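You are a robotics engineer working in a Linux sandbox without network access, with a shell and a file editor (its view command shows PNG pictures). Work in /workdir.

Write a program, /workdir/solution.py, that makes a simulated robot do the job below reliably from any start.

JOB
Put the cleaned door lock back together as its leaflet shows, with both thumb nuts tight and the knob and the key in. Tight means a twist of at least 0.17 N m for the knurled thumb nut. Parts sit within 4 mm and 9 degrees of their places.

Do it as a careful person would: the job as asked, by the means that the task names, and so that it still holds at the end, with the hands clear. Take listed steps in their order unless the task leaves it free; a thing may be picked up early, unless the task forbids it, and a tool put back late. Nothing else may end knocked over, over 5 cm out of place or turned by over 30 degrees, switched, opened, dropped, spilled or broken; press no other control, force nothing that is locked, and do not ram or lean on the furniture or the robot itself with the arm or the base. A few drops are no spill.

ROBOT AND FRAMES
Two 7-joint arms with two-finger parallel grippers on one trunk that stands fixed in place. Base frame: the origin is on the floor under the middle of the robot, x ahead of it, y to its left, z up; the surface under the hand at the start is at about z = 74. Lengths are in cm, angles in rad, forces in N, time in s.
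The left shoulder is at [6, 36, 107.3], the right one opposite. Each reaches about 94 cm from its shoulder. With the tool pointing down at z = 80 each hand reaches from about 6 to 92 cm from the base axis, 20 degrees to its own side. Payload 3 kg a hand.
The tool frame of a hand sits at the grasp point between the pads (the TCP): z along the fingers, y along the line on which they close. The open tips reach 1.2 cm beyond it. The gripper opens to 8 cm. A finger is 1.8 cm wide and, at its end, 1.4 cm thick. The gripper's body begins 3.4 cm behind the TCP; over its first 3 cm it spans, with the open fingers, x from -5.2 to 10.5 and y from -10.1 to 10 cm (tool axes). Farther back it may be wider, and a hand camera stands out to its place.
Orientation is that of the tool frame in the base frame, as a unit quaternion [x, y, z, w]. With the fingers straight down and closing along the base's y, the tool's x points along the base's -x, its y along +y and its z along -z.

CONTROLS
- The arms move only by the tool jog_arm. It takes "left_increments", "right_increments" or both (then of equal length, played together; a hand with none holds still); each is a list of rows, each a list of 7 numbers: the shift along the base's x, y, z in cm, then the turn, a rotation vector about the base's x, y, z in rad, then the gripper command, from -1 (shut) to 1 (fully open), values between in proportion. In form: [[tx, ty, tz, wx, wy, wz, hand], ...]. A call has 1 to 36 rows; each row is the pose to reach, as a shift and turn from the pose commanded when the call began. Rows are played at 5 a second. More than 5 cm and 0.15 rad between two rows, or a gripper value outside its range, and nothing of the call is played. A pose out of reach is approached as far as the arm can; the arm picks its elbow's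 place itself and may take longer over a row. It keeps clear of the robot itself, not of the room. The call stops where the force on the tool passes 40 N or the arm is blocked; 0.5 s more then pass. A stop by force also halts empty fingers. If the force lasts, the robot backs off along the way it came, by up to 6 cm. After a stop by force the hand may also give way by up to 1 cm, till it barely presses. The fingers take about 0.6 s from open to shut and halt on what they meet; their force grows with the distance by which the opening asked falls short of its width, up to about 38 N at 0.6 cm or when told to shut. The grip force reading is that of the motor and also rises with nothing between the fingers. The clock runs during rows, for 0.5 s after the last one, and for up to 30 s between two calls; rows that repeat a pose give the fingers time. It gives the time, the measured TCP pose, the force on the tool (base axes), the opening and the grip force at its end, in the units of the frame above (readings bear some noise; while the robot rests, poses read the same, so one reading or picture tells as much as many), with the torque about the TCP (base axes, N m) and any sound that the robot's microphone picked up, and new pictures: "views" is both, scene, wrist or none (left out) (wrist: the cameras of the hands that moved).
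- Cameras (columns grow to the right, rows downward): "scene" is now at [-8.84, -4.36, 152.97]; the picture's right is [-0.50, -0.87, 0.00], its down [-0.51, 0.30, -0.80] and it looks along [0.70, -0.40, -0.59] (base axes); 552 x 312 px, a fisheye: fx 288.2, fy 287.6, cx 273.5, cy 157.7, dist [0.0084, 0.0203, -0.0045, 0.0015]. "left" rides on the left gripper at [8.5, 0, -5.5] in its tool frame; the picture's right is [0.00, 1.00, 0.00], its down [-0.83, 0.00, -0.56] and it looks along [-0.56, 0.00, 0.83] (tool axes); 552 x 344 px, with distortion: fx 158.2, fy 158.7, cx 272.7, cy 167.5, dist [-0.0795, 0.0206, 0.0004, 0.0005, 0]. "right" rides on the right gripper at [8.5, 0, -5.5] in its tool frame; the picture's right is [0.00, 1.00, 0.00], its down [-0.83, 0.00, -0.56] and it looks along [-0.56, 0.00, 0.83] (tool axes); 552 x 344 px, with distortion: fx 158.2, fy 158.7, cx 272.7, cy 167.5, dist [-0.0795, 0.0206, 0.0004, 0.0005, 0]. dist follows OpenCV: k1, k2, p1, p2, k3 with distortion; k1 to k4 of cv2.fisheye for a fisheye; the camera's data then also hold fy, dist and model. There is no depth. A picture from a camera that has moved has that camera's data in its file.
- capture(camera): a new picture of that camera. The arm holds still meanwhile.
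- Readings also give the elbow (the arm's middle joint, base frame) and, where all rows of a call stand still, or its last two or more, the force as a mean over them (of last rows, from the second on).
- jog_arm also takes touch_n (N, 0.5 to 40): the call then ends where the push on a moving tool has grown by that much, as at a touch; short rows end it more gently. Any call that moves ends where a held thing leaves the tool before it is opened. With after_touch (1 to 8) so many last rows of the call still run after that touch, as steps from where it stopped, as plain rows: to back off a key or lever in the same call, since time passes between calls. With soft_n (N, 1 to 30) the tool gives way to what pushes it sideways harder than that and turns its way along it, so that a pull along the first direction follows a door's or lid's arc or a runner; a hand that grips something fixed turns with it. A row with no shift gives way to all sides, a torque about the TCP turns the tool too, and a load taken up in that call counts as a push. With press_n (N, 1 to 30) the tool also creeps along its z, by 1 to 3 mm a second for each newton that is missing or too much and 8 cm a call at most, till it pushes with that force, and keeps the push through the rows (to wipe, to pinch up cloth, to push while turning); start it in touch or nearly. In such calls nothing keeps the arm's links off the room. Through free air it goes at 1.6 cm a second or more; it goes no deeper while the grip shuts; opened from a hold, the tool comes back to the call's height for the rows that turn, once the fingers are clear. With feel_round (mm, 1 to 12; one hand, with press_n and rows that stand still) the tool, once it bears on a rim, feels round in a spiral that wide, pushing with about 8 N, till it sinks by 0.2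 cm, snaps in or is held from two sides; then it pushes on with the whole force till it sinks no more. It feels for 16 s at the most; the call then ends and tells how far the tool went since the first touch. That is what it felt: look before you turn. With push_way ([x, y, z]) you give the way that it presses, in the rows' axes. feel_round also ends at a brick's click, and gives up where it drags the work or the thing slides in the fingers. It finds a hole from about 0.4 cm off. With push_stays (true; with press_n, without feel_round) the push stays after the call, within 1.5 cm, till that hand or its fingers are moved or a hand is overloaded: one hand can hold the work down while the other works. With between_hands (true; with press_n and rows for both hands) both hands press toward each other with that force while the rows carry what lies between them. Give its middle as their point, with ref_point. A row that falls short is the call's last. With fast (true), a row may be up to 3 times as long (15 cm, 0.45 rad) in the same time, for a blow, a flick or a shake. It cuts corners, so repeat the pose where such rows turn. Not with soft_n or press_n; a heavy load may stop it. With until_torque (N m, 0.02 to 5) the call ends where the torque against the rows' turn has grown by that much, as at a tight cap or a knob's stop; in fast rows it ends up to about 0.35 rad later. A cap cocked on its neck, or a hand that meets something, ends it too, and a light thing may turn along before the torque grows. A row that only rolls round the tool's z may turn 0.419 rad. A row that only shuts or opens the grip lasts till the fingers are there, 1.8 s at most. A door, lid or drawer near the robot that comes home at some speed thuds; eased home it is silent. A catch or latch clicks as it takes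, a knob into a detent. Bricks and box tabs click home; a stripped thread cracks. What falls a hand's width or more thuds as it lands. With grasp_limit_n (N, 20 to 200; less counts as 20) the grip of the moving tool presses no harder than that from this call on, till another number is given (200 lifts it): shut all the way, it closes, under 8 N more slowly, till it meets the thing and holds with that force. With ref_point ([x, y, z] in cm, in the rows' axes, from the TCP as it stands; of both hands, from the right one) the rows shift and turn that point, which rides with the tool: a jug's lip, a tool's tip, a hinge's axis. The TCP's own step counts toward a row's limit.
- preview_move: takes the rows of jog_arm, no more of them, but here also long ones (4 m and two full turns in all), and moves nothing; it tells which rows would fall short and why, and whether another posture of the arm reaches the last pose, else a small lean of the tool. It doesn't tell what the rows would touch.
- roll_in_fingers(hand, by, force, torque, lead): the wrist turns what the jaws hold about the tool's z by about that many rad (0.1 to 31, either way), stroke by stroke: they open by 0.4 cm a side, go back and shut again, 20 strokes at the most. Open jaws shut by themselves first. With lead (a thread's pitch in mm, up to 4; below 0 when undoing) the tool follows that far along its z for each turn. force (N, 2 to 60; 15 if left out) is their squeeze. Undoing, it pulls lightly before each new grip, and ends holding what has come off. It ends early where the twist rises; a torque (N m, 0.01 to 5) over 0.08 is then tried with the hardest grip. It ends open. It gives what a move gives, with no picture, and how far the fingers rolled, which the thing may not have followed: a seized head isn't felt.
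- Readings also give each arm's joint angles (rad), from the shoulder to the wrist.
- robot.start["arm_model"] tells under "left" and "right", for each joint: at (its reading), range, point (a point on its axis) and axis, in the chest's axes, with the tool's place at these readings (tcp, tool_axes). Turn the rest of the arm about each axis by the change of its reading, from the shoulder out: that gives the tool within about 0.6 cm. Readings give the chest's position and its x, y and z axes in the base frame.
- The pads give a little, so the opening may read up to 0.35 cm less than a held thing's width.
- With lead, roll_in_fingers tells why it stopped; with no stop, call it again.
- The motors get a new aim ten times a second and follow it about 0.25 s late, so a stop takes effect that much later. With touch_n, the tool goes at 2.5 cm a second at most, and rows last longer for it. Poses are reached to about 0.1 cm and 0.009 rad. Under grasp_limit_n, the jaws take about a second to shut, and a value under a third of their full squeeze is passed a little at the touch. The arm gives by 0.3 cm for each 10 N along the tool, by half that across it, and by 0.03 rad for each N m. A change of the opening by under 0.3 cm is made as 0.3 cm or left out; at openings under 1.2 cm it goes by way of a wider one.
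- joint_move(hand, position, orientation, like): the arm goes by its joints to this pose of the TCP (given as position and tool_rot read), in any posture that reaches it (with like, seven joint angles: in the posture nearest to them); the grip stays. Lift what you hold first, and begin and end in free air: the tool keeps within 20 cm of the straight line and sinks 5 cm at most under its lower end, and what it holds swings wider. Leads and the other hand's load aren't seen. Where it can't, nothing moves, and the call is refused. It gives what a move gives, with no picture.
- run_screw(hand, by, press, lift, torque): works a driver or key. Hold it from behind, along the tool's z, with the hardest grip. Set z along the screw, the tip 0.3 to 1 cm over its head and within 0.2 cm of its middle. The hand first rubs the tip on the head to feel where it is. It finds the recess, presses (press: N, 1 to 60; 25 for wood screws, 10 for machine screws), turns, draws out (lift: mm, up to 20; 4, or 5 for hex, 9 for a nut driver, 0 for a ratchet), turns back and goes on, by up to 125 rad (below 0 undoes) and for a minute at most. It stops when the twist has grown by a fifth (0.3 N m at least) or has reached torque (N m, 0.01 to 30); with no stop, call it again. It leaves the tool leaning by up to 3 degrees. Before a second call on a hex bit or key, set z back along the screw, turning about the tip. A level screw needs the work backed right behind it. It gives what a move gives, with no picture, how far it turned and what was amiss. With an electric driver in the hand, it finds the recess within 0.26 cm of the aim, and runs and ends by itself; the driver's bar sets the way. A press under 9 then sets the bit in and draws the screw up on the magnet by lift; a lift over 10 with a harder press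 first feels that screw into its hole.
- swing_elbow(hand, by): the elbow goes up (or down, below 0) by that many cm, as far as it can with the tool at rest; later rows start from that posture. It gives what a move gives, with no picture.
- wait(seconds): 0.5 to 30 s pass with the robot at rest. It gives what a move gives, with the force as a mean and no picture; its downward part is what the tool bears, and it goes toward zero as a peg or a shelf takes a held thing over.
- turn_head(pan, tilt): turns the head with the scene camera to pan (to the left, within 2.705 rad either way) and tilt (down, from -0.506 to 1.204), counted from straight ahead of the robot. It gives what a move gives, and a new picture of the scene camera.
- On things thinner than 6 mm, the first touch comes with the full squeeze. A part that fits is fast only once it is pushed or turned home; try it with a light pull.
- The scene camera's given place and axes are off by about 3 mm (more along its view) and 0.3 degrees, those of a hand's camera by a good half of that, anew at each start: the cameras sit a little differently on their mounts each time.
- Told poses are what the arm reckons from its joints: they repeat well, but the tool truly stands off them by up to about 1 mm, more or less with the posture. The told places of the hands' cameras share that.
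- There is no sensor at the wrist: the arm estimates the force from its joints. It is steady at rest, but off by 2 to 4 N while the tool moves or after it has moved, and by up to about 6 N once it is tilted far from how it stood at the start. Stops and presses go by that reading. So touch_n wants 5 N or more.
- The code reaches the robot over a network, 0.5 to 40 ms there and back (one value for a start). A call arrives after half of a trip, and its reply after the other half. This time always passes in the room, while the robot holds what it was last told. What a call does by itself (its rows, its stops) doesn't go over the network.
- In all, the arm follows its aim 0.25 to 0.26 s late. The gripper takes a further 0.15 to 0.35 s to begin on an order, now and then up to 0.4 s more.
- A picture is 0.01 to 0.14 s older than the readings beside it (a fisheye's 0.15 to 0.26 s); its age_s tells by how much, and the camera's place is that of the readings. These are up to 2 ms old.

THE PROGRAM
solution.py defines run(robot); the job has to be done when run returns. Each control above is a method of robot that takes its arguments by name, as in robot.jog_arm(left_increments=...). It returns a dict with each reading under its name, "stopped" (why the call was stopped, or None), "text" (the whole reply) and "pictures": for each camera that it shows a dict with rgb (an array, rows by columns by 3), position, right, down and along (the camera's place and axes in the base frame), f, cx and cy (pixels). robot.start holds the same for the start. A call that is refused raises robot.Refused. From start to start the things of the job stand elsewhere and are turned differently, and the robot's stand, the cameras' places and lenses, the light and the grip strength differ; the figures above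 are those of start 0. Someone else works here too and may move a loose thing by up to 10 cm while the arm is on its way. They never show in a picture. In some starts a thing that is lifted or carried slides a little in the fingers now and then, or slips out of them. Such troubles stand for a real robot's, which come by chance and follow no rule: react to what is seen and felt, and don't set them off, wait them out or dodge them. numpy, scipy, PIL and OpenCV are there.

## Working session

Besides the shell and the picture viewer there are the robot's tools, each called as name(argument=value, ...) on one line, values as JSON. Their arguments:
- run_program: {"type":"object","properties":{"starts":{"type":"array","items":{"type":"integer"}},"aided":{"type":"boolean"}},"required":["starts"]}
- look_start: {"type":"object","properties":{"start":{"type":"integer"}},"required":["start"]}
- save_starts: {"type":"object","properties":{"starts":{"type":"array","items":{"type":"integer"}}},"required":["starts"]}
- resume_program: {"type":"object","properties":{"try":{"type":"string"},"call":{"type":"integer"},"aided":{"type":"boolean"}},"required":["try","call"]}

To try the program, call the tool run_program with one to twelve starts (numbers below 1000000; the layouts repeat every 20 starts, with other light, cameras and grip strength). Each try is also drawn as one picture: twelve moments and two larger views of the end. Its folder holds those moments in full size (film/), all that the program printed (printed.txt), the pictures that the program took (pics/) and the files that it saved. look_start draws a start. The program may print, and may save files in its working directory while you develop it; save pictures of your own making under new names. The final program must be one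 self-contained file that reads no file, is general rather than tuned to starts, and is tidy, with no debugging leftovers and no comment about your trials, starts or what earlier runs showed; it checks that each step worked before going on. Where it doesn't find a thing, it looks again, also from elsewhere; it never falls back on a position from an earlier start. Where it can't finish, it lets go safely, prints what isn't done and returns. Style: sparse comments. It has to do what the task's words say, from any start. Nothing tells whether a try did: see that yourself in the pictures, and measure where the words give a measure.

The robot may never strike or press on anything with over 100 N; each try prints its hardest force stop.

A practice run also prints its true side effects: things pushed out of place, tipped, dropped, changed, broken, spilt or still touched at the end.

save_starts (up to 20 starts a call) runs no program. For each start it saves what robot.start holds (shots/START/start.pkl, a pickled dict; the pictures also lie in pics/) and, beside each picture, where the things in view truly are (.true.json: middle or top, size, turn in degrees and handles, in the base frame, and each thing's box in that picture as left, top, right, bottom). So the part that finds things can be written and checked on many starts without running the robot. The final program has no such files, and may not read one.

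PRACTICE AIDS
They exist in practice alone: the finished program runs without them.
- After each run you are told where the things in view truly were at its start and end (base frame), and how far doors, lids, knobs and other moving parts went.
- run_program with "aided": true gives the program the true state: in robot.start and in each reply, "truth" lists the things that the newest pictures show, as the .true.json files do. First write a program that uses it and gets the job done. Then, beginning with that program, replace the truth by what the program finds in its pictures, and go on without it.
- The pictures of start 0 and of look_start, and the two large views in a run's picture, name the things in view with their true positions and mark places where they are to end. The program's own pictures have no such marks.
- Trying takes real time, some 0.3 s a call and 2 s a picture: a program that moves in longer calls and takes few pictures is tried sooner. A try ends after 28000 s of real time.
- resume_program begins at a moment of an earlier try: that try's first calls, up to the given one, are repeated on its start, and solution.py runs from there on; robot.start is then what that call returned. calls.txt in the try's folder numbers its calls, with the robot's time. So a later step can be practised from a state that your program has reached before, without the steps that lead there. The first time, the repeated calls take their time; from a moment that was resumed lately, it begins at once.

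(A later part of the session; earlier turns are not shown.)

run_program(starts=[80,81,82,88,89,90,91,92,95], aided=true)

```text
start 80: the program ran to its end; ended at 1389 s after 624 calls; force stops 0; side effects: none; picture: runs/025_start80/film.png
truly, at the start (base frame, cm): brass latch bolt middle [43.1, 19.2, 75.7], turned 78.0 degrees; brass follower middle [31.1, -26.5, 75.7], turned 13.0 degrees; coil spring middle [35.5, -16.0, 75.5], turned -153.0 degrees; blued dead bolt middle [31.6, 11.7, 75.7], turned -140.0 degrees; brass lever middle [42.0, -21.5, 76.1], turned -90.0 degrees; copper lever middle [36.0, -21.5, 76.1], turned -90.0 degrees; black lock cover middle [54.5, 11.5, 76.6], turned -90.0 degrees; brass door knob middle [57.6, -25.6, 78.1], turned -141.0 degrees; old door key middle [51.3, -29.1, 78.3], turned -90.0 degrees; knurled thumb nut middle [39.7, -7.3, 75.5], turned -69.0 degrees; knurled thumb nut middle [36.3, -31.7, 75.5], turned -105.0 degrees; folded grey t-shirt middle [55.6, -46.3, 77.1], turned -89.0 degrees; folded grey t-shirt middle [55.4, -47.1, 75.0], turned -91.0 degrees; scrap tray middle [34.9, -43.3, 75.1], turned -90.0 degrees; black lock case middle [48.0, -6.5, 76.4], turned -90.0 degrees; pale plywood board middle [45.0, -6.5, 75.9], turned -90.0 degrees
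truly, at the end (base frame, cm): brass latch bolt middle [50.7, -3.8, 76.1], turned -93.0 degrees; brass follower middle [50.6, -8.5, 76.1], turned -94.0 degrees; coil spring middle [50.3, -11.7, 75.9], turned -93.0 degrees; blued dead bolt middle [46.8, -2.4, 76.1], turned -93.0 degrees; brass lever middle [46.7, -4.7, 75.9], turned -93.0 degrees; copper lever middle [46.7, -4.7, 76.3], turned -93.0 degrees; black lock cover middle [48.2, -6.1, 77.7], turned -93.0 degrees; brass door knob middle [50.6, -8.5, 78.9], turned -93.0 degrees; old door key middle [44.5, -4.5, 78.7], turned -94.0 degrees; knurled thumb nut middle [45.6, -11.4, 77.9], turned 99.0 degrees; knurled thumb nut middle [49.2, -1.1, 77.9], turned -116.0 degrees; scrap tray middle [34.9, -43.3, 75.1], turned -90.0 degrees; folded grey t-shirt middle [55.6, -46.3, 77.1], turned -89.0 degrees; folded grey t-shirt middle [55.4, -47.1, 75.0], turned -91.0 degrees
the knob is not in the fingers as it was taken
The lock is together.

start 81: the program ran to its end; ended at 1270 s after 574 calls; force stops 0; side effects: none; picture: runs/025_start81/film.png
truly, at the start (base frame, cm): brass latch bolt middle [62.2, -13.1, 75.5], turned 90.0 degrees; brass follower middle [39.0, 11.7, 75.7], turned 123.0 degrees; coil spring middle [55.3, -16.5, 75.5], turned -27.0 degrees; blued dead bolt middle [39.3, 20.6, 75.7], turned 143.0 degrees; brass lever middle [42.0, -21.5, 76.1], turned -90.0 degrees; copper lever middle [36.0, -21.5, 76.1], turned -90.0 degrees; black lock cover middle [54.5, 11.5, 76.6], turned -90.0 degrees; brass door knob middle [57.9, -28.3, 78.1], turned -20.0 degrees; old door key middle [51.3, -29.1, 78.3], turned -90.0 degrees; knurled thumb nut middle [34.1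, -31.7, 75.5], turned -11.0 degrees; knurled thumb nut middle [56.7, -9.6, 75.5], turned -171.0 degrees; folded grey t-shirt middle [55.6, -46.3, 77.1], turned -89.0 degrees; folded grey t-shirt middle [55.4, -47.1, 75.0], turned -91.0 degrees; scrap tray middle [34.9, -43.3, 75.1], turned -90.0 degrees; black lock case middle [48.0, -6.5, 76.4], turned -90.0 degrees; pale plywood board middle [45.0, -6.5, 75.9], turned -90.0 degrees
truly, at the end (base frame, cm): brass latch bolt middle [50.4, -3.8, 76.1], turned -92.0 degrees; brass follower middle [50.1, -8.6, 76.1], turned 86.0 degrees; blued dead bolt middle [46.4, -2.5, 76.1], turned -92.0 degrees; brass lever middle [46.3, -4.9, 75.9], turned -91.0 degrees; copper lever middle [46.3, -4.9, 76.3], turned -91.0 degrees; black lock cover middle [47.8, -6.2, 77.7], turned -93.0 degrees; brass door knob middle [50.1, -8.5, 78.9], turned 86.0 degrees; old door key middle [44.1, -4.6, 78.7], turned -90.0 degrees; knurled thumb nut middle [48.8, -1.3, 77.9], turned 179.0 degrees; knurled thumb nut middle [45.2, -11.5, 77.9], turned 173.0 degrees; scrap tray middle [34.9, -43.3, 75.1], turned -90.0 degrees; folded grey t-shirt middle [55.6, -46.3, 77.1], turned -89.0 degrees; folded grey t-shirt middle [55.4, -47.1, 75.0], turned -91.0 degrees
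The lock is together.

start 82: the program ran to its end; ended at 3482 s after 1451 calls; force stops 2, the hardest at 40 N; side effects: none; picture: runs/025_start82/film.png
truly, at the start (base frame, cm): brass latch bolt middle [34.8, -3.1, 75.7], turned -23.0 degrees; brass follower middle [30.1, -17.9, 75.7], turned 36.0 degrees; coil spring middle [31.3, -29.5, 75.5], turned -176.0 degrees; blued dead bolt middle [42.6, 14.8, 75.7], turned 177.0 degrees; brass lever middle [42.0, -21.5, 76.1], turned -90.0 degrees; copper lever middle [36.0, -21.5, 76.1], turned -90.0 degrees; black lock cover middle [54.5, 11.5, 76.6], turned -90.0 degrees; brass door knob middle [56.8, -2.7, 78.1], turned 180.0 degrees; old door key middle [51.3, -29.1, 78.3], turned -90.0 degrees; knurled thumb nut middle [44.7, 4.2, 75.5], turned -83.0 degrees; knurled thumb nut middle [58.9, -28.0, 75.5], turned -150.0 degrees; folded grey t-shirt middle [55.6, -46.3, 77.1], turned -89.0 degrees; scrap tray middle [34.9, -43.3, 75.1], turned -90.0 degrees; folded grey t-shirt middle [55.4, -47.1, 75.0], turned -91.0 degrees; black lock case middle [48.0, -6.5, 76.4], turned -90.0 degrees; pale plywood board middle [45.0, -6.5, 75.9], turned -90.0 degrees
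truly, at the end (base frame, cm): brass latch bolt middle [50.3, -3.5, 76.1], turned -90.0 degrees; brass follower middle [50.3, -8.2, 76.1], turned 88.0 degrees; coil spring middle [50.2, -11.5, 75.9], turned 90.0 degrees; blued dead bolt middle [46.4, -2.2, 76.1], turned -91.0 degrees; brass lever middle [46.3, -4.7, 75.9], turned -92.0 degrees; copper lever middle [46.3, -4.7, 76.3], turned -91.0 degrees; black lock cover middle [47.9, -6.0, 77.7], turned -90.0 degrees; brass door knob middle [51.2, -21.3, 78.4], turned 89.0 degrees; old door key middle [51.3, -29.1, 78.3], turned -90.0 degrees; knurled thumb nut middle [44.7, 4.3, 75.5], turned -82.0 degrees; knurled thumb nut middle [58.9, -28.0, 75.5], turned -150.0 degrees; black lock case middle [47.9, -6.0, 76.4], turned -90.0 degrees; pale plywood board middle [45.0, -6.5, 75.9], turned -90.0 degrees; door lock leaflet middle [78.1, -8.6, 87.3], turned -82.0 degrees; teal t-shirt middle [59.3, 36.3, 77.9], its own corners (two of the hem, then the upper outer ends) [[62.0, 32.1, 74.5], [58.3, 36.1, 74.5], [62.1, 47.8, 74.5], [62.9, 39.3, 74.5]], the middle of its top edge [61.4, 39.5, 80.2], 16% lying open; white wash basket middle [58.5, 37.5, 77.7], turned -90.0 degrees
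the right arm was stopped on its way: stopped in row 13 (right hand): the held thing left the tool
the grip on the follower failed
the right arm was stopped on its way: stopped in row 15 (right hand): the held thing left the tool
the spring isn't where it was
the spring isn't where it was
the spring isn't where it was
the spring is not in the fingers as it was taken
the spring has slid in the fingers
the spring isn't where it was
the spring isn't where it was
the right arm was stopped on its way: stopped in row 4 (right hand): the force on the tool passed its limit at 40 N (the readings are from after the stop)
the cover is not to be found
the cover is not to be found
the cover is not to be found
 views.append(self.arm.look())
                 ~~~~~~~~~~~~~^^
  File "solution.py", line 1972, in _l
    v=_look(s); F=_ST['F']
  File "solution.py", line 803, in look
    return View(self.order("capture", camera=self.side)["pictures"][self.side], self)
                ~~~~~~~~~~^^^^^^^^^^^^^^^^^^^^^^^^^^^^^
  File "solution.py", line 717, in order
    return getattr(self.robot, control)(**arguments)
           ~~~~~~~~~~~~~~~~~~~~~~~~~~~~^^^^^^^^^^^^^
  File "solution.py", line 1948, in call
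    assert time.time()-_T0<_CAP,'time cap'
           ^^^^^^^^^^^^^^^^^^^^
AssertionError: time cap

start 88: the program ran to its end; ended at 2189 s after 962 calls; force stops 0; side effects: none; picture: runs/025_start88/film.png
truly, at the start (base frame, cm): brass latch bolt middle [43.1, 14.2, 75.7], turned -110.0 degrees; brass follower middle [34.3, -31.8, 75.7], turned 70.0 degrees; coil spring middle [38.1, -2.9, 75.5], turned 138.0 degrees; blued dead bolt middle [33.0, 18.3, 75.7], turned 53.0 degrees; brass lever middle [42.0, -21.5, 76.1], turned -90.0 degrees; copper lever middle [36.0, -21.5, 76.1], turned -90.0 degrees; black lock cover middle [54.5, 11.5, 76.6], turned -90.0 degrees; brass door knob middle [64.6, -8.9, 75.5], turned -88.0 degrees; old door key middle [51.2, -29.1, 78.3], turned -90.0 degrees; knurled thumb nut middle [29.3, -9.8, 75.5], turned -131.0 degrees; knurled thumb nut middle [58.0, -4.6, 75.5], turned 71.0 degrees; black lock case middle [48.0, -6.5, 76.4], turned -90.0 degrees; pale plywood board middle [45.0, -6.5, 75.9], turned -90.0 degrees; door lock leaflet middle [78.5, -0.1, 87.3], turned -87.0 degrees; folded grey t-shirt middle [55.6, -46.3, 77.1], turned -89.0 degrees; teal t-shirt middle [59.3, 36.3, 77.9], its own corners (two of the hem, then the upper outer ends) [[62.0, 32.1, 74.5], [58.3, 36.1, 74.5], [62.1, 47.8, 74.5], [62.9, 39.3, 74.5]], the middle of its top edge [61.4, 39.5, 80.2], 16% lying open
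truly, at the end (base frame, cm): brass latch bolt middle [50.6, -4.7, 76.1], turned -87.0 degrees; brass follower middle [50.8, -9.4, 76.1], turned -81.0 degrees; coil spring middle [51.0, -12.6, 75.9], turned -87.0 degrees; blued dead bolt middle [46.5, -3.7, 76.1], turned -87.0 degrees; brass lever middle [46.7, -6.1, 75.9], turned -87.0 degrees; copper lever middle [46.7, -6.1, 76.3], turned -88.0 degrees; black lock cover middle [48.3, -7.3, 77.7], turned -87.0 degrees; brass door knob middle [50.8, -9.4, 78.9], turned 9.0 degrees; old door key middle [34.8, -5.9, 75.3], turned 99.0 degrees; knurled thumb nut middle [48.8, -2.3, 77.9], turned 52.0 degrees; knurled thumb nut middle [46.2, -12.9, 77.9], turned 158.0 degrees; scrap tray middle [34.9, -43.3, 75.1], turned -90.0 degrees; folded grey t-shirt middle [55.6, -46.3, 77.1], turned -89.0 degrees; folded grey t-shirt middle [55.4, -47.1, 75.0], turned -91.0 degrees
the right arm was stopped on its way: stopped in row 5 (right hand): the held thing left the tool
the spring has slid in the fingers
the spring isn't where it was
the case isn't where it was
the key doesn't go in
there is no room to take the key
there is no room to take the key
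there is no room to take the key
there is no room to take the key
there is no room to take the key
there is no room to take the key
there is no room to take the key
there is no room to take the key
there is no room to take the key
there is no room to take the key
there is no room to take the key
there is no room to take the key
there is no room to take the key
giving up on the key
Not done: key.

start 89: the program ran to its end; ended at 1074 s after 487 calls; force stops 0; side effects: none; picture: runs/025_start89/film.png
truly, at the start (base frame, cm): brass latch bolt middle [43.5, 10.9, 75.7], turned -90.0 degrees; brass follower middle [35.5, 17.6, 75.7], turned 163.0 degrees; coil spring middle [31.4, -30.5, 75.5], turned -37.0 degrees; blued dead bolt middle [30.1, 6.4, 75.7], turned -121.0 degrees; brass lever middle [42.0, -21.5, 76.1], turned -90.0 degrees; copper lever middle [36.0, -21.5, 76.1], turned -90.0 degrees; black lock cover middle [54.5, 11.5, 76.6], turned -90.0 degrees; brass door knob middle [57.3, -24.6, 78.1], turned 51.0 degrees; old door key middle [51.3, -29.1, 78.3], turned -90.0 degrees; knurled thumb nut middle [39.4, -8.9, 75.5], turned -12.0 degrees; knurled thumb nut middle [38.2, -13.6, 75.5], turned -66.0 degrees; black lock case middle [48.0, -6.5, 76.4], turned -90.0 degrees; pale plywood board middle [45.0, -6.5, 75.9], turned -90.0 degrees; folded grey t-shirt middle [55.6, -46.3, 77.1], turned -89.0 degrees; folded grey t-shirt middle [55.4, -47.1, 75.0], turned -91.0 degrees; scrap tray middle [34.9, -43.3, 75.1], turned -90.0 degrees
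truly, at the end (base frame, cm): brass latch bolt middle [50.5, -4.3, 76.1], turned -90.0 degrees; brass follower middle [50.6, -9.0, 76.1], turned 89.0 degrees; coil spring middle [50.6, -12.2, 75.9], turned 90.0 degrees; blued dead bolt middle [46.5, -3.1, 76.1], turned -90.0 degrees; brass lever middle [46.6, -5.5, 75.9], turned -90.0 degrees; copper lever middle [46.6, -5.5, 76.3], turned -90.0 degrees; black lock cover middle [48.2, -6.7, 77.7], turned -90.0 degrees; brass door knob middle [50.6, -9.0, 78.9], turned 179.0 degrees; old door key middle [44.4, -5.4, 78.7], turned -90.0 degrees; knurled thumb nut middle [45.8, -12.2, 77.9], turned 120.0 degrees; knurled thumb nut middle [48.8, -1.8, 77.9], turned -173.0 degrees; scrap tray middle [34.9, -43.3, 75.1], turned -90.0 degrees; folded grey t-shirt middle [55.6, -46.3, 77.1], turned -89.0 degrees; folded grey t-shirt middle [55.4, -47.1, 75.0], turned -91.0 degrees
the spring has slid in the fingers
The lock is together.

start 90: the program ran to its end; ended at 1233 s after 554 calls; force stops 1, the hardest at 40 N; side effects: none; picture: runs/025_start90/film.png
truly, at the start (base frame, cm): brass latch bolt middle [38.5, 10.9, 75.7], turned -90.0 degrees; brass follower middle [33.6, 1.9, 75.7], turned 1.0 degrees; coil spring middle [53.4, -19.8, 75.5], turned -175.0 degrees; blued dead bolt middle [26.0, 5.0, 75.7], turned -60.0 degrees; brass lever middle [37.0, -21.5, 76.1], turned -90.0 degrees; copper lever middle [31.0, -21.5, 76.1], turned -90.0 degrees; black lock cover middle [49.5, 11.5, 76.6], turned -90.0 degrees; brass door knob middle [31.4, -5.7, 78.1], turned -118.0 degrees; old door key middle [46.3, -29.1, 78.3], turned -90.0 degrees; knurled thumb nut middle [51.0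, -15.6, 75.5], turned -72.0 degrees; knurled thumb nut middle [23.6, -5.1, 75.5], turned -33.0 degrees; door lock leaflet middle [74.1, -1.8, 87.3], turned -85.0 degrees; teal t-shirt middle [54.3, 36.3, 77.9], its own corners (two of the hem, then the upper outer ends) [[57.0, 32.1, 74.5], [53.3, 36.1, 74.5], [57.1, 47.8, 74.5], [57.9, 39.3, 74.5]], the middle of its top edge [56.4, 39.5, 80.2], 16% lying open; black lock case middle [43.0, -6.5, 76.4], turned -90.0 degrees; folded grey t-shirt middle [50.6, -46.3, 77.1], turned -89.0 degrees; white wash basket middle [53.5, 37.5, 77.7], turned -90.0 degrees
truly, at the end (base frame, cm): brass latch bolt middle [45.4, -4.2, 76.1], turned -93.0 degrees; coil spring middle [45.0, -12.1, 75.9], turned -94.0 degrees; blued dead bolt middle [41.4, -2.9, 76.1], turned -93.0 degrees; brass lever middle [41.3, -5.3, 75.9], turned -92.0 degrees; black lock cover middle [42.9, -6.7, 77.7], turned -93.0 degrees; brass door knob middle [45.2, -9.1, 78.9], turned -10.0 degrees; old door key middle [39.2, -5.1, 78.7], turned -94.0 degrees; knurled thumb nut middle [40.2, -11.9, 77.9], turned 141.0 degrees; knurled thumb nut middle [43.8, -1.7, 77.9], turned 171.0 degrees; folded grey t-shirt middle [50.6, -46.3, 77.1], turned -89.0 degrees; folded grey t-shirt middle [50.4, -47.1, 75.0], turned -91.0 degrees; scrap tray middle [29.9, -43.3, 75.1], turned -90.0 degrees
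the right hand doesn't get to its place
the right hand doesn't get to its place
the spring has slid in the fingers
The lock is together.

start 91: the program ran to its end; ended at 1412 s after 677 calls; force stops 0; side effects: none; picture: runs/025_start91/film.png
truly, at the start (base frame, cm): brass latch bolt middle [42.7, 8.9, 75.7], turned 124.0 degrees; brass follower middle [54.8, -19.5, 75.7], turned 4.0 degrees; coil spring middle [56.0, -11.6, 75.5], turned 72.0 degrees; blued dead bolt middle [32.4, 9.4, 75.7], turned -84.0 degrees; brass lever middle [42.0, -21.5, 76.1], turned -90.0 degrees; copper lever middle [36.0, -21.5, 76.1], turned -90.0 degrees; black lock cover middle [54.5, 11.5, 76.6], turned -90.0 degrees; brass door knob middle [27.8, -12.1, 77.2], turned -85.0 degrees; old door key middle [51.2, -29.1, 78.3], turned -90.0 degrees; knurled thumb nut middle [30.5, -6.3, 75.5], turned 123.0 degrees; knurled thumb nut middle [62.2, -19.4, 75.1], turned 101.0 degrees; black lock case middle [48.0, -6.5, 76.4], turned -90.0 degrees; pale plywood board middle [45.0, -6.5, 75.9], turned -90.0 degrees; folded grey t-shirt middle [55.6, -46.3, 77.1], turned -89.0 degrees; scrap tray middle [34.9, -43.3, 75.1], turned -90.0 degrees; folded grey t-shirt middle [55.4, -47.1, 75.0], turned -91.0 degrees
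truly, at the end (base frame, cm): brass latch bolt middle [50.9, -3.9, 76.1], turned -91.0 degrees; brass follower middle [50.8, -8.5, 76.1], turned 92.0 degrees; coil spring middle [50.7, -11.8, 75.9], turned -91.0 degrees; blued dead bolt middle [46.9, -2.6, 76.1], turned -92.0 degrees; brass lever middle [46.9, -5.0, 75.9], turned -92.0 degrees; copper lever middle [47.0, -5.0, 76.3], turned -94.0 degrees; black lock cover middle [48.4, -6.3, 77.7], turned -91.0 degrees; brass door knob middle [50.8, -8.5, 78.9], turned 92.0 degrees; old door key middle [44.7, -4.8, 78.7], turned -91.0 degrees; knurled thumb nut middle [49.2, -1.3, 77.9], turned 84.0 degrees; knurled thumb nut middle [45.9, -11.7, 77.9], turned 13.0 degrees; scrap tray middle [34.9, -43.3, 75.1], turned -90.0 degrees; folded grey t-shirt middle [55.6, -46.3, 77.1], turned -89.0 degrees; folded grey t-shirt middle [55.4, -47.1, 75.0], turned -91.0 degrees
the dead bolt doesn't go in
the spring has slid in the fingers
The lock is together.

start 92: the program ran to its end; ended at 1321 s after 601 calls; force stops 0; side effects: none; picture: runs/025_start92/film.png
truly, at the start (base frame, cm): brass latch bolt middle [34.2, -8.0, 75.7], turned -169.0 degrees; brass follower middle [56.6, -1.0, 75.7], turned -71.0 degrees; coil spring middle [36.4, 3.4, 75.5], turned 103.0 degrees; blued dead bolt middle [31.5, 9.3, 75.7], turned 169.0 degrees; brass lever middle [42.0, -21.5, 76.1], turned -90.0 degrees; copper lever middle [36.0, -21.5, 76.1], turned -90.0 degrees; black lock cover middle [54.5, 11.5, 76.6], turned -90.0 degrees; brass door knob middle [51.2, -21.2, 78.4], turned -90.0 degrees; old door key middle [51.3, -29.1, 78.3], turned -90.0 degrees; knurled thumb nut middle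 [56.4, -24.9, 75.5], turned -87.0 degrees; knurled thumb nut middle [30.4, -31.2, 75.5], turned 161.0 degrees; scrap tray middle [34.9, -43.3, 75.1], turned -90.0 degrees; folded grey t-shirt middle [55.6, -46.3, 77.1], turned -89.0 degrees; black lock case middle [48.0, -6.5, 76.4], turned -90.0 degrees; folded grey t-shirt middle [55.4, -47.1, 75.0], turned -91.0 degrees; pale plywood board middle [45.0, -6.5, 75.9], turned -90.0 degrees
truly, at the end (base frame, cm): brass latch bolt middle [50.3, -3.7, 76.1], turned -90.0 degrees; brass follower middle [50.4, -8.4, 76.1], turned 86.0 degrees; coil spring middle [50.5, -11.6, 75.9], turned -89.0 degrees; blued dead bolt middle [46.4, -2.5, 76.1], turned -90.0 degrees; brass lever middle [46.5, -4.9, 75.9], turned -91.0 degrees; copper lever middle [46.4, -4.9, 76.3], turned -91.0 degrees; black lock cover middle [48.0, -6.2, 77.7], turned -90.0 degrees; brass door knob middle [50.4, -8.4, 78.9], turned -5.0 degrees; old door key middle [44.2, -4.6, 78.7], turned -91.0 degrees; knurled thumb nut middle [45.7, -11.6, 77.9], turned 102.0 degrees; knurled thumb nut middle [48.7, -1.2, 77.9], turned -141.0 degrees; scrap tray middle [34.9, -43.3, 75.1], turned -90.0 degrees; folded grey t-shirt middle [55.6, -46.3, 77.1], turned -89.0 degrees; folded grey t-shirt middle [55.4, -47.1, 75.0], turned -91.0 degrees
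The lock is together.

start 95: the program ran to its end; ended at 1200 s after 535 calls; force stops 0; side effects: none; picture: runs/025_start95/film.png
truly, at the start (base frame, cm): brass latch bolt middle [30.0, 14.3, 75.7], turned 82.0 degrees; brass follower middle [28.6, 2.1, 75.7], turned 68.0 degrees; coil spring middle [38.9, -11.1, 75.5], turned 64.0 degrees; blued dead bolt middle [30.2, -13.2, 75.7], turned 93.0 degrees; brass lever middle [42.0, -21.5, 76.1], turned -90.0 degrees; copper lever middle [36.0, -21.5, 76.1], turned -90.0 degrees; black lock cover middle [54.5, 11.5, 76.6], turned -90.0 degrees; brass door knob middle [58.7, -6.5, 78.1], turned 99.0 degrees; old door key middle [51.2, -29.1, 78.3], turned -90.0 degrees; knurled thumb nut middle [62.7, -14.4, 74.6], turned -164.0 degrees; knurled thumb nut middle [31.6, -21.7, 75.5], turned 61.0 degrees; folded grey t-shirt middle [55.6, -46.3, 77.1], turned -89.0 degrees; black lock case middle [48.0, -6.5, 76.4], turned -90.0 degrees; folded grey t-shirt middle [55.4, -47.1, 75.0], turned -91.0 degrees; pale plywood board middle [45.0, -6.5, 75.9], turned -90.0 degrees; scrap tray middle [34.9, -43.3, 75.1], turned -90.0 degrees
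truly, at the end (base frame, cm): brass latch bolt middle [50.4, -4.0, 76.1], turned -91.0 degrees; brass follower middle [50.3, -8.7, 76.1], turned 85.0 degrees; coil spring middle [50.2, -12.1, 75.9], turned -91.0 degrees; blued dead bolt middle [46.4, -2.8, 76.1], turned -91.0 degrees; brass lever middle [46.4, -5.2, 75.9], turned -91.0 degrees; copper lever middle [46.4, -5.2, 76.3], turned -91.0 degrees; black lock cover middle [47.9, -6.5, 77.7], turned -91.0 degrees; brass door knob middle [50.4, -8.7, 78.9], turned -7.0 degrees; old door key middle [44.2, -5.0, 78.7], turned -90.0 degrees; knurled thumb nut middle [45.5, -11.9, 77.9], turned 175.0 degrees; knurled thumb nut middle [48.7, -1.5, 77.9], turned -77.0 degrees; scrap tray middle [34.9, -43.3, 75.1], turned -90.0 degrees; folded grey t-shirt middle [55.6, -46.3, 77.1], turned -89.0 degrees; folded grey t-shirt middle [55.4, -47.1, 75.0], turned -91.0 degrees
the second nut has slid in the fingers
the right arm was stopped on its way: stopped in row 7 (right hand): the held thing left the tool
The lock is together.
```

```bash
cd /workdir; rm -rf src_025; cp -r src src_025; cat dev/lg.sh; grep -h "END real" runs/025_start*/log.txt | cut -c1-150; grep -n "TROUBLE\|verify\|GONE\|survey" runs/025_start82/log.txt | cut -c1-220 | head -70
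```

```text
#!/bin/bash
# usage: lg.sh run [from-regex] [to-regex] [exclude-regex]
f=$(ls -d /workdir/runs/*$1* | tail -1)/log.txt
sed -n "/${2:-.}/,/${3:-END}/p" $f | grep -v -E "${4:-^$}" | sed -E 's/jog_arm stopped in row ([0-9]+) \(right hand\): TOUCH/T\1/; s/ [0-9]+s\]/]/; s/ +/ /g; s/true-est/te/; s/-0\.0 /0 /g; s/the right arm was stopped on its way/WAY/' | cut -c1-${W:-200}
[624 1389s] END real 2718 cpu 233 {'jog_arm': 1170, 'joint_move': 12, 'capture': 117, 'roll_in_fingers': 984}
[574 1270s] END real 2455 cpu 168 {'jog_arm': 1085, 'joint_move': 12, 'capture': 100, 'roll_in_fingers': 890}
[1451 3482s] END real 4500 cpu 1482 {'jog_arm': 2405, 'joint_move': 40, 'capture': 317}
[962 2189s] END real 3836 cpu 462 {'jog_arm': 2105, 'joint_move': 13, 'capture': 169, 'roll_in_fingers': 888}
[487 1074s] END real 2294 cpu 138 {'jog_arm': 897, 'joint_move': 9, 'capture': 93, 'roll_in_fingers': 965}
[554 1233s] END real 2461 cpu 153 {'jog_arm': 1003, 'joint_move': 22, 'capture': 97, 'roll_in_fingers': 991}
[677 1412s] END real 2684 cpu 178 {'jog_arm': 1228, 'joint_move': 10, 'capture': 114, 'roll_in_fingers': 961}
[601 1321s] END real 2575 cpu 202 {'jog_arm': 1146, 'joint_move': 12, 'capture': 101, 'roll_in_fingers': 911}
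[535 1200s] END real 2423 cpu 153 {'jog_arm': 996, 'joint_move': 12, 'capture': 105, 'roll_in_fingers': 979}
4:[46 84s] survey dea:0.92@-21,-5 bra:1.09@15,-6 cop:1.08@15,-12 lat:0.97@-3,-13 fol:0.87@11,-18 spr:0.56@23,-17 cov:1.12@-18,6 fir:0.85@-11,-3 sec:0.83@22,11 key:0.70@23,3 kno:0.83@-4,9 (53s)
24:[109 219s] verify v30 dea ok 0.50/0.50[-.04 .02 0](0 0 0) true-est [ 0.06  0.03 -0.04] yaw 0 tilt 0 lock 0.33 [.04 .11 0](0 0 0) case te [.14 -.07] 0 
36:[142 270s] verify v40 bra ok 0.56/0.57[-.01 0 0](0 0 0) true-est [ 0.18  0.11 -0.04] yaw 0 tilt 0 lock 0.40 [-.10 .05 0](0 0 0) case te [.07 0] 0 
48:[174 322s] verify v50 cop ok 0.43/0.47[-.01 -.04 0](0 0 -1) true-est [ 0.11  0.03 -0.01] yaw 0 tilt 0 lock 0.37 [-.13 .15 0](0 0 0) case te [.10 -.10] 0 
60:[208 381s] verify v60 lat ok 0.46/0.47[.02 .03 0](0 0 0) true-est [ 0.21 -0.04 -0.04] yaw 0 tilt 0 lock 0.28 [-.19 .17 0](0 0 0) case te [.17 -.03] 0 
67:[228 422s] insert TROUBLE the right arm was stopped on its way: stopped in row 13 (right hand): the held thing left the tool
74:[252 466s] grip TROUBLE the grip on the follower failed
94:[316 582s] verify v90 fol ok 0.41/0.42[.02 0 0](0 0 2) true-est [ 0.2  -0.06 -0.05] yaw 177 tilt 0 lock 0.33 [-.18 .04 0](0 0 -1) case te [.25 .01] -1 
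99:[328 613s] grip TROUBLE the spring isn't where it was
105:[346 647s] grip TROUBLE the spring isn't where it was
111:[366 681s] grip TROUBLE the spring isn't where it was
118:[386 715s] check_hold TROUBLE the spring is not in the fingers as it was taken
119:[386 715s] lift TROUBLE the spring is not in the fingers as it was taken
126:[412 760s] check_hold TROUBLE the spring has slid in the fingers
127:[412 760s] lift TROUBLE the spring has slid in the fingers
131:[436 799s] verify v118 lat ok 0.46/0.47[.03 .02 0](0 0 0) true-est [ 0.22 -0.04 -0.04] yaw -1 tilt 0 lock 0.27 [-.16 .03 0](0 0 -1) case te [.24 .01] -1 
135:[440 818s] grip TROUBLE the spring isn't where it was
139:[456 841s] verify v125 lat ok 0.43/0.43[.06 .06 0](0 0 0) true-est [ 0.14 -0.01 -0.04] yaw -1 tilt 0 lock 0.29 [-.10 -.04 0](0 0 -1) case te [.18 .08] -1 
143:[459 856s] grip TROUBLE the spring isn't where it was
147:[477 884s] verify v132 lat ok 0.47/0.48[.04 .02 0](0 0 0) true-est [ 0.21 -0.05 -0.04] yaw -1 tilt 0 lock 0.28 [-.15 .04 0](0 0 -1) case te [.23 0] -1 
159:[508 946s] verify v139 spr ok 0.35/0.40[-.04 -.02 .18](0 6 2) true-est [ 0.28  0.05 -0.24] yaw -180 tilt 0 lock 0.28 [-.18 .05 0](0 0 -1) case te [.26 .10] 0 
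175:[542 1012s] verify v149 cov BAD 0.23/0.30[-.30 .06 .12](0 1 0) true-est [ 0.13  0.   -0.16] yaw 0 tilt 0 lock 0.34 [-.15 -.12 0](0 0 0) case te [-.18 .06] 0 
181:[577 1086s] survey cov:0.21@-18,6 fir:0.91@22,11 sec:0.85@-11,-3 key:0.67@23,3 kno:0.97@15,3 (22s)
185:[609 1168s] survey cov:0.22@16,18 fir:0.89@22,11 sec:0.78@-11,-3 key:0.70@23,3 kno:0.92@15,3 (22s)
189:[640 1252s] survey cov:0.23@18,20 fir:0.80@22,11 sec:0.77@-11,-3 key:0.69@23,3 kno:1.03@15,3 (24s)
196:[704 1389s] survey cov:0.18@15,19 fir:0.92@22,11 sec:0.89@-11,-3 key:0.65@23,3 kno:1.00@15,3 (28s)
200:[746 1502s] survey cov:0.20@-18,7 fir:0.90@22,11 sec:0.85@-11,-3 key:0.73@23,3 kno:1.04@15,3 (29s)
204:[779 1599s] survey cov:0.15@3,19 fir:0.81@22,11 sec:0.76@-11,-3 key:0.71@23,3 kno:1.04@15,3 (27s)
208:[818 1695s] survey cov:0.25@3,20 fir:0.91@22,11 sec:0.88@-11,-3 key:0.66@23,3 kno:1.04@15,3 (30s)
212:[852 1784s] survey cov:0.20@-18,7 fir:0.88@22,11 sec:0.84@-11,-3 key:0.71@23,3 kno:1.06@15,3 (29s)
216:[884 1881s] survey cov:0.10@-14,-23 fir:0.83@22,11 sec:0.75@-11,-3 key:0.70@23,3 kno:1.03@15,3 (28s)
223:[919 1978s] survey cov:0.16@-0,19 fir:0.90@22,11 sec:0.87@-11,-3 key:0.62@23,3 kno:0.85@15,3 (32s)
227:[957 2077s] survey cov:0.11@14,20 fir:0.85@22,11 sec:0.83@-11,-3 key:0.70@23,3 kno:0.94@15,3 (30s)
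231:[988 2174s] survey cov:0.10@-17,8 fir:0.86@22,11 sec:0.78@-11,-3 key:0.70@23,3 kno:1.06@15,3 (28s)
235:[1019 2268s] survey cov:0.16@19,19 fir:0.91@22,11 sec:0.88@-11,-3 key:0.66@23,3 kno:0.83@15,3 (31s)
239:[1056 2365s] survey cov:0.53@15,-24 fir:0.93@22,11 sec:0.82@-11,-3 key:0.72@23,3 kno:0.92@15,3 (28s)
243:[1097 2466s] survey cov:0.23@2,20 fir:0.82@22,11 sec:0.78@-11,-3 key:0.71@23,3 kno:0.89@15,3 (31s)
248:[1131 2558s] survey cov:0.20@-18,7 fir:0.92@22,11 sec:0.89@-11,-3 key:0.66@23,3 kno:0.84@15,3 (31s)
252:[1163 2654s] survey cov:0.03@0,19 fir:0.90@22,11 sec:0.80@-11,-3 key:0.74@23,3 kno:1.06@15,3 (29s)
256:[1194 2750s] survey cov:0.14@12,-28 fir:0.84@22,11 sec:0.77@-11,-3 key:0.71@23,3 kno:0.88@15,3 (30s)
260:[1229 2845s] survey cov:0.17@-0,20 fir:0.94@22,11 sec:0.85@-11,-3 key:0.64@23,3 kno:1.08@15,3 (29s)
264:[1266 2939s] survey cov:0.20@-18,7 fir:0.90@22,11 sec:0.85@-11,-3 key:0.73@23,3 kno:1.06@15,3 (30s)
268:[1300 3038s] survey cov:0.13@1,19 fir:0.78@-11,-3 sec:0.82@22,11 key:0.70@23,3 kno:1.05@15,3 (29s)
273:[1336 3147s] survey cov:0.11@18,-24 fir:0.91@22,11 sec:0.86@-11,-3 key:0.68@23,3 kno:0.91@15,3 (30s)
278:[1378 3254s] survey cov:0.42@16,-24 fir:0.90@22,11 sec:0.86@-11,-3 key:0.72@23,3 kno:1.11@15,3 (29s)
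283:[1413 3356s] survey cov:0.20@1,20 fir:0.79@22,11 sec:0.71@-11,-3 key:0.68@23,3 kno:1.03@15,3 (29s)
287:[1447 3446s] survey cov:0.20@-18,6 fir:0.92@22,11 sec:0.89@-11,-3 key:0.68@23,3 kno:1.02@15,3 (31s)
```

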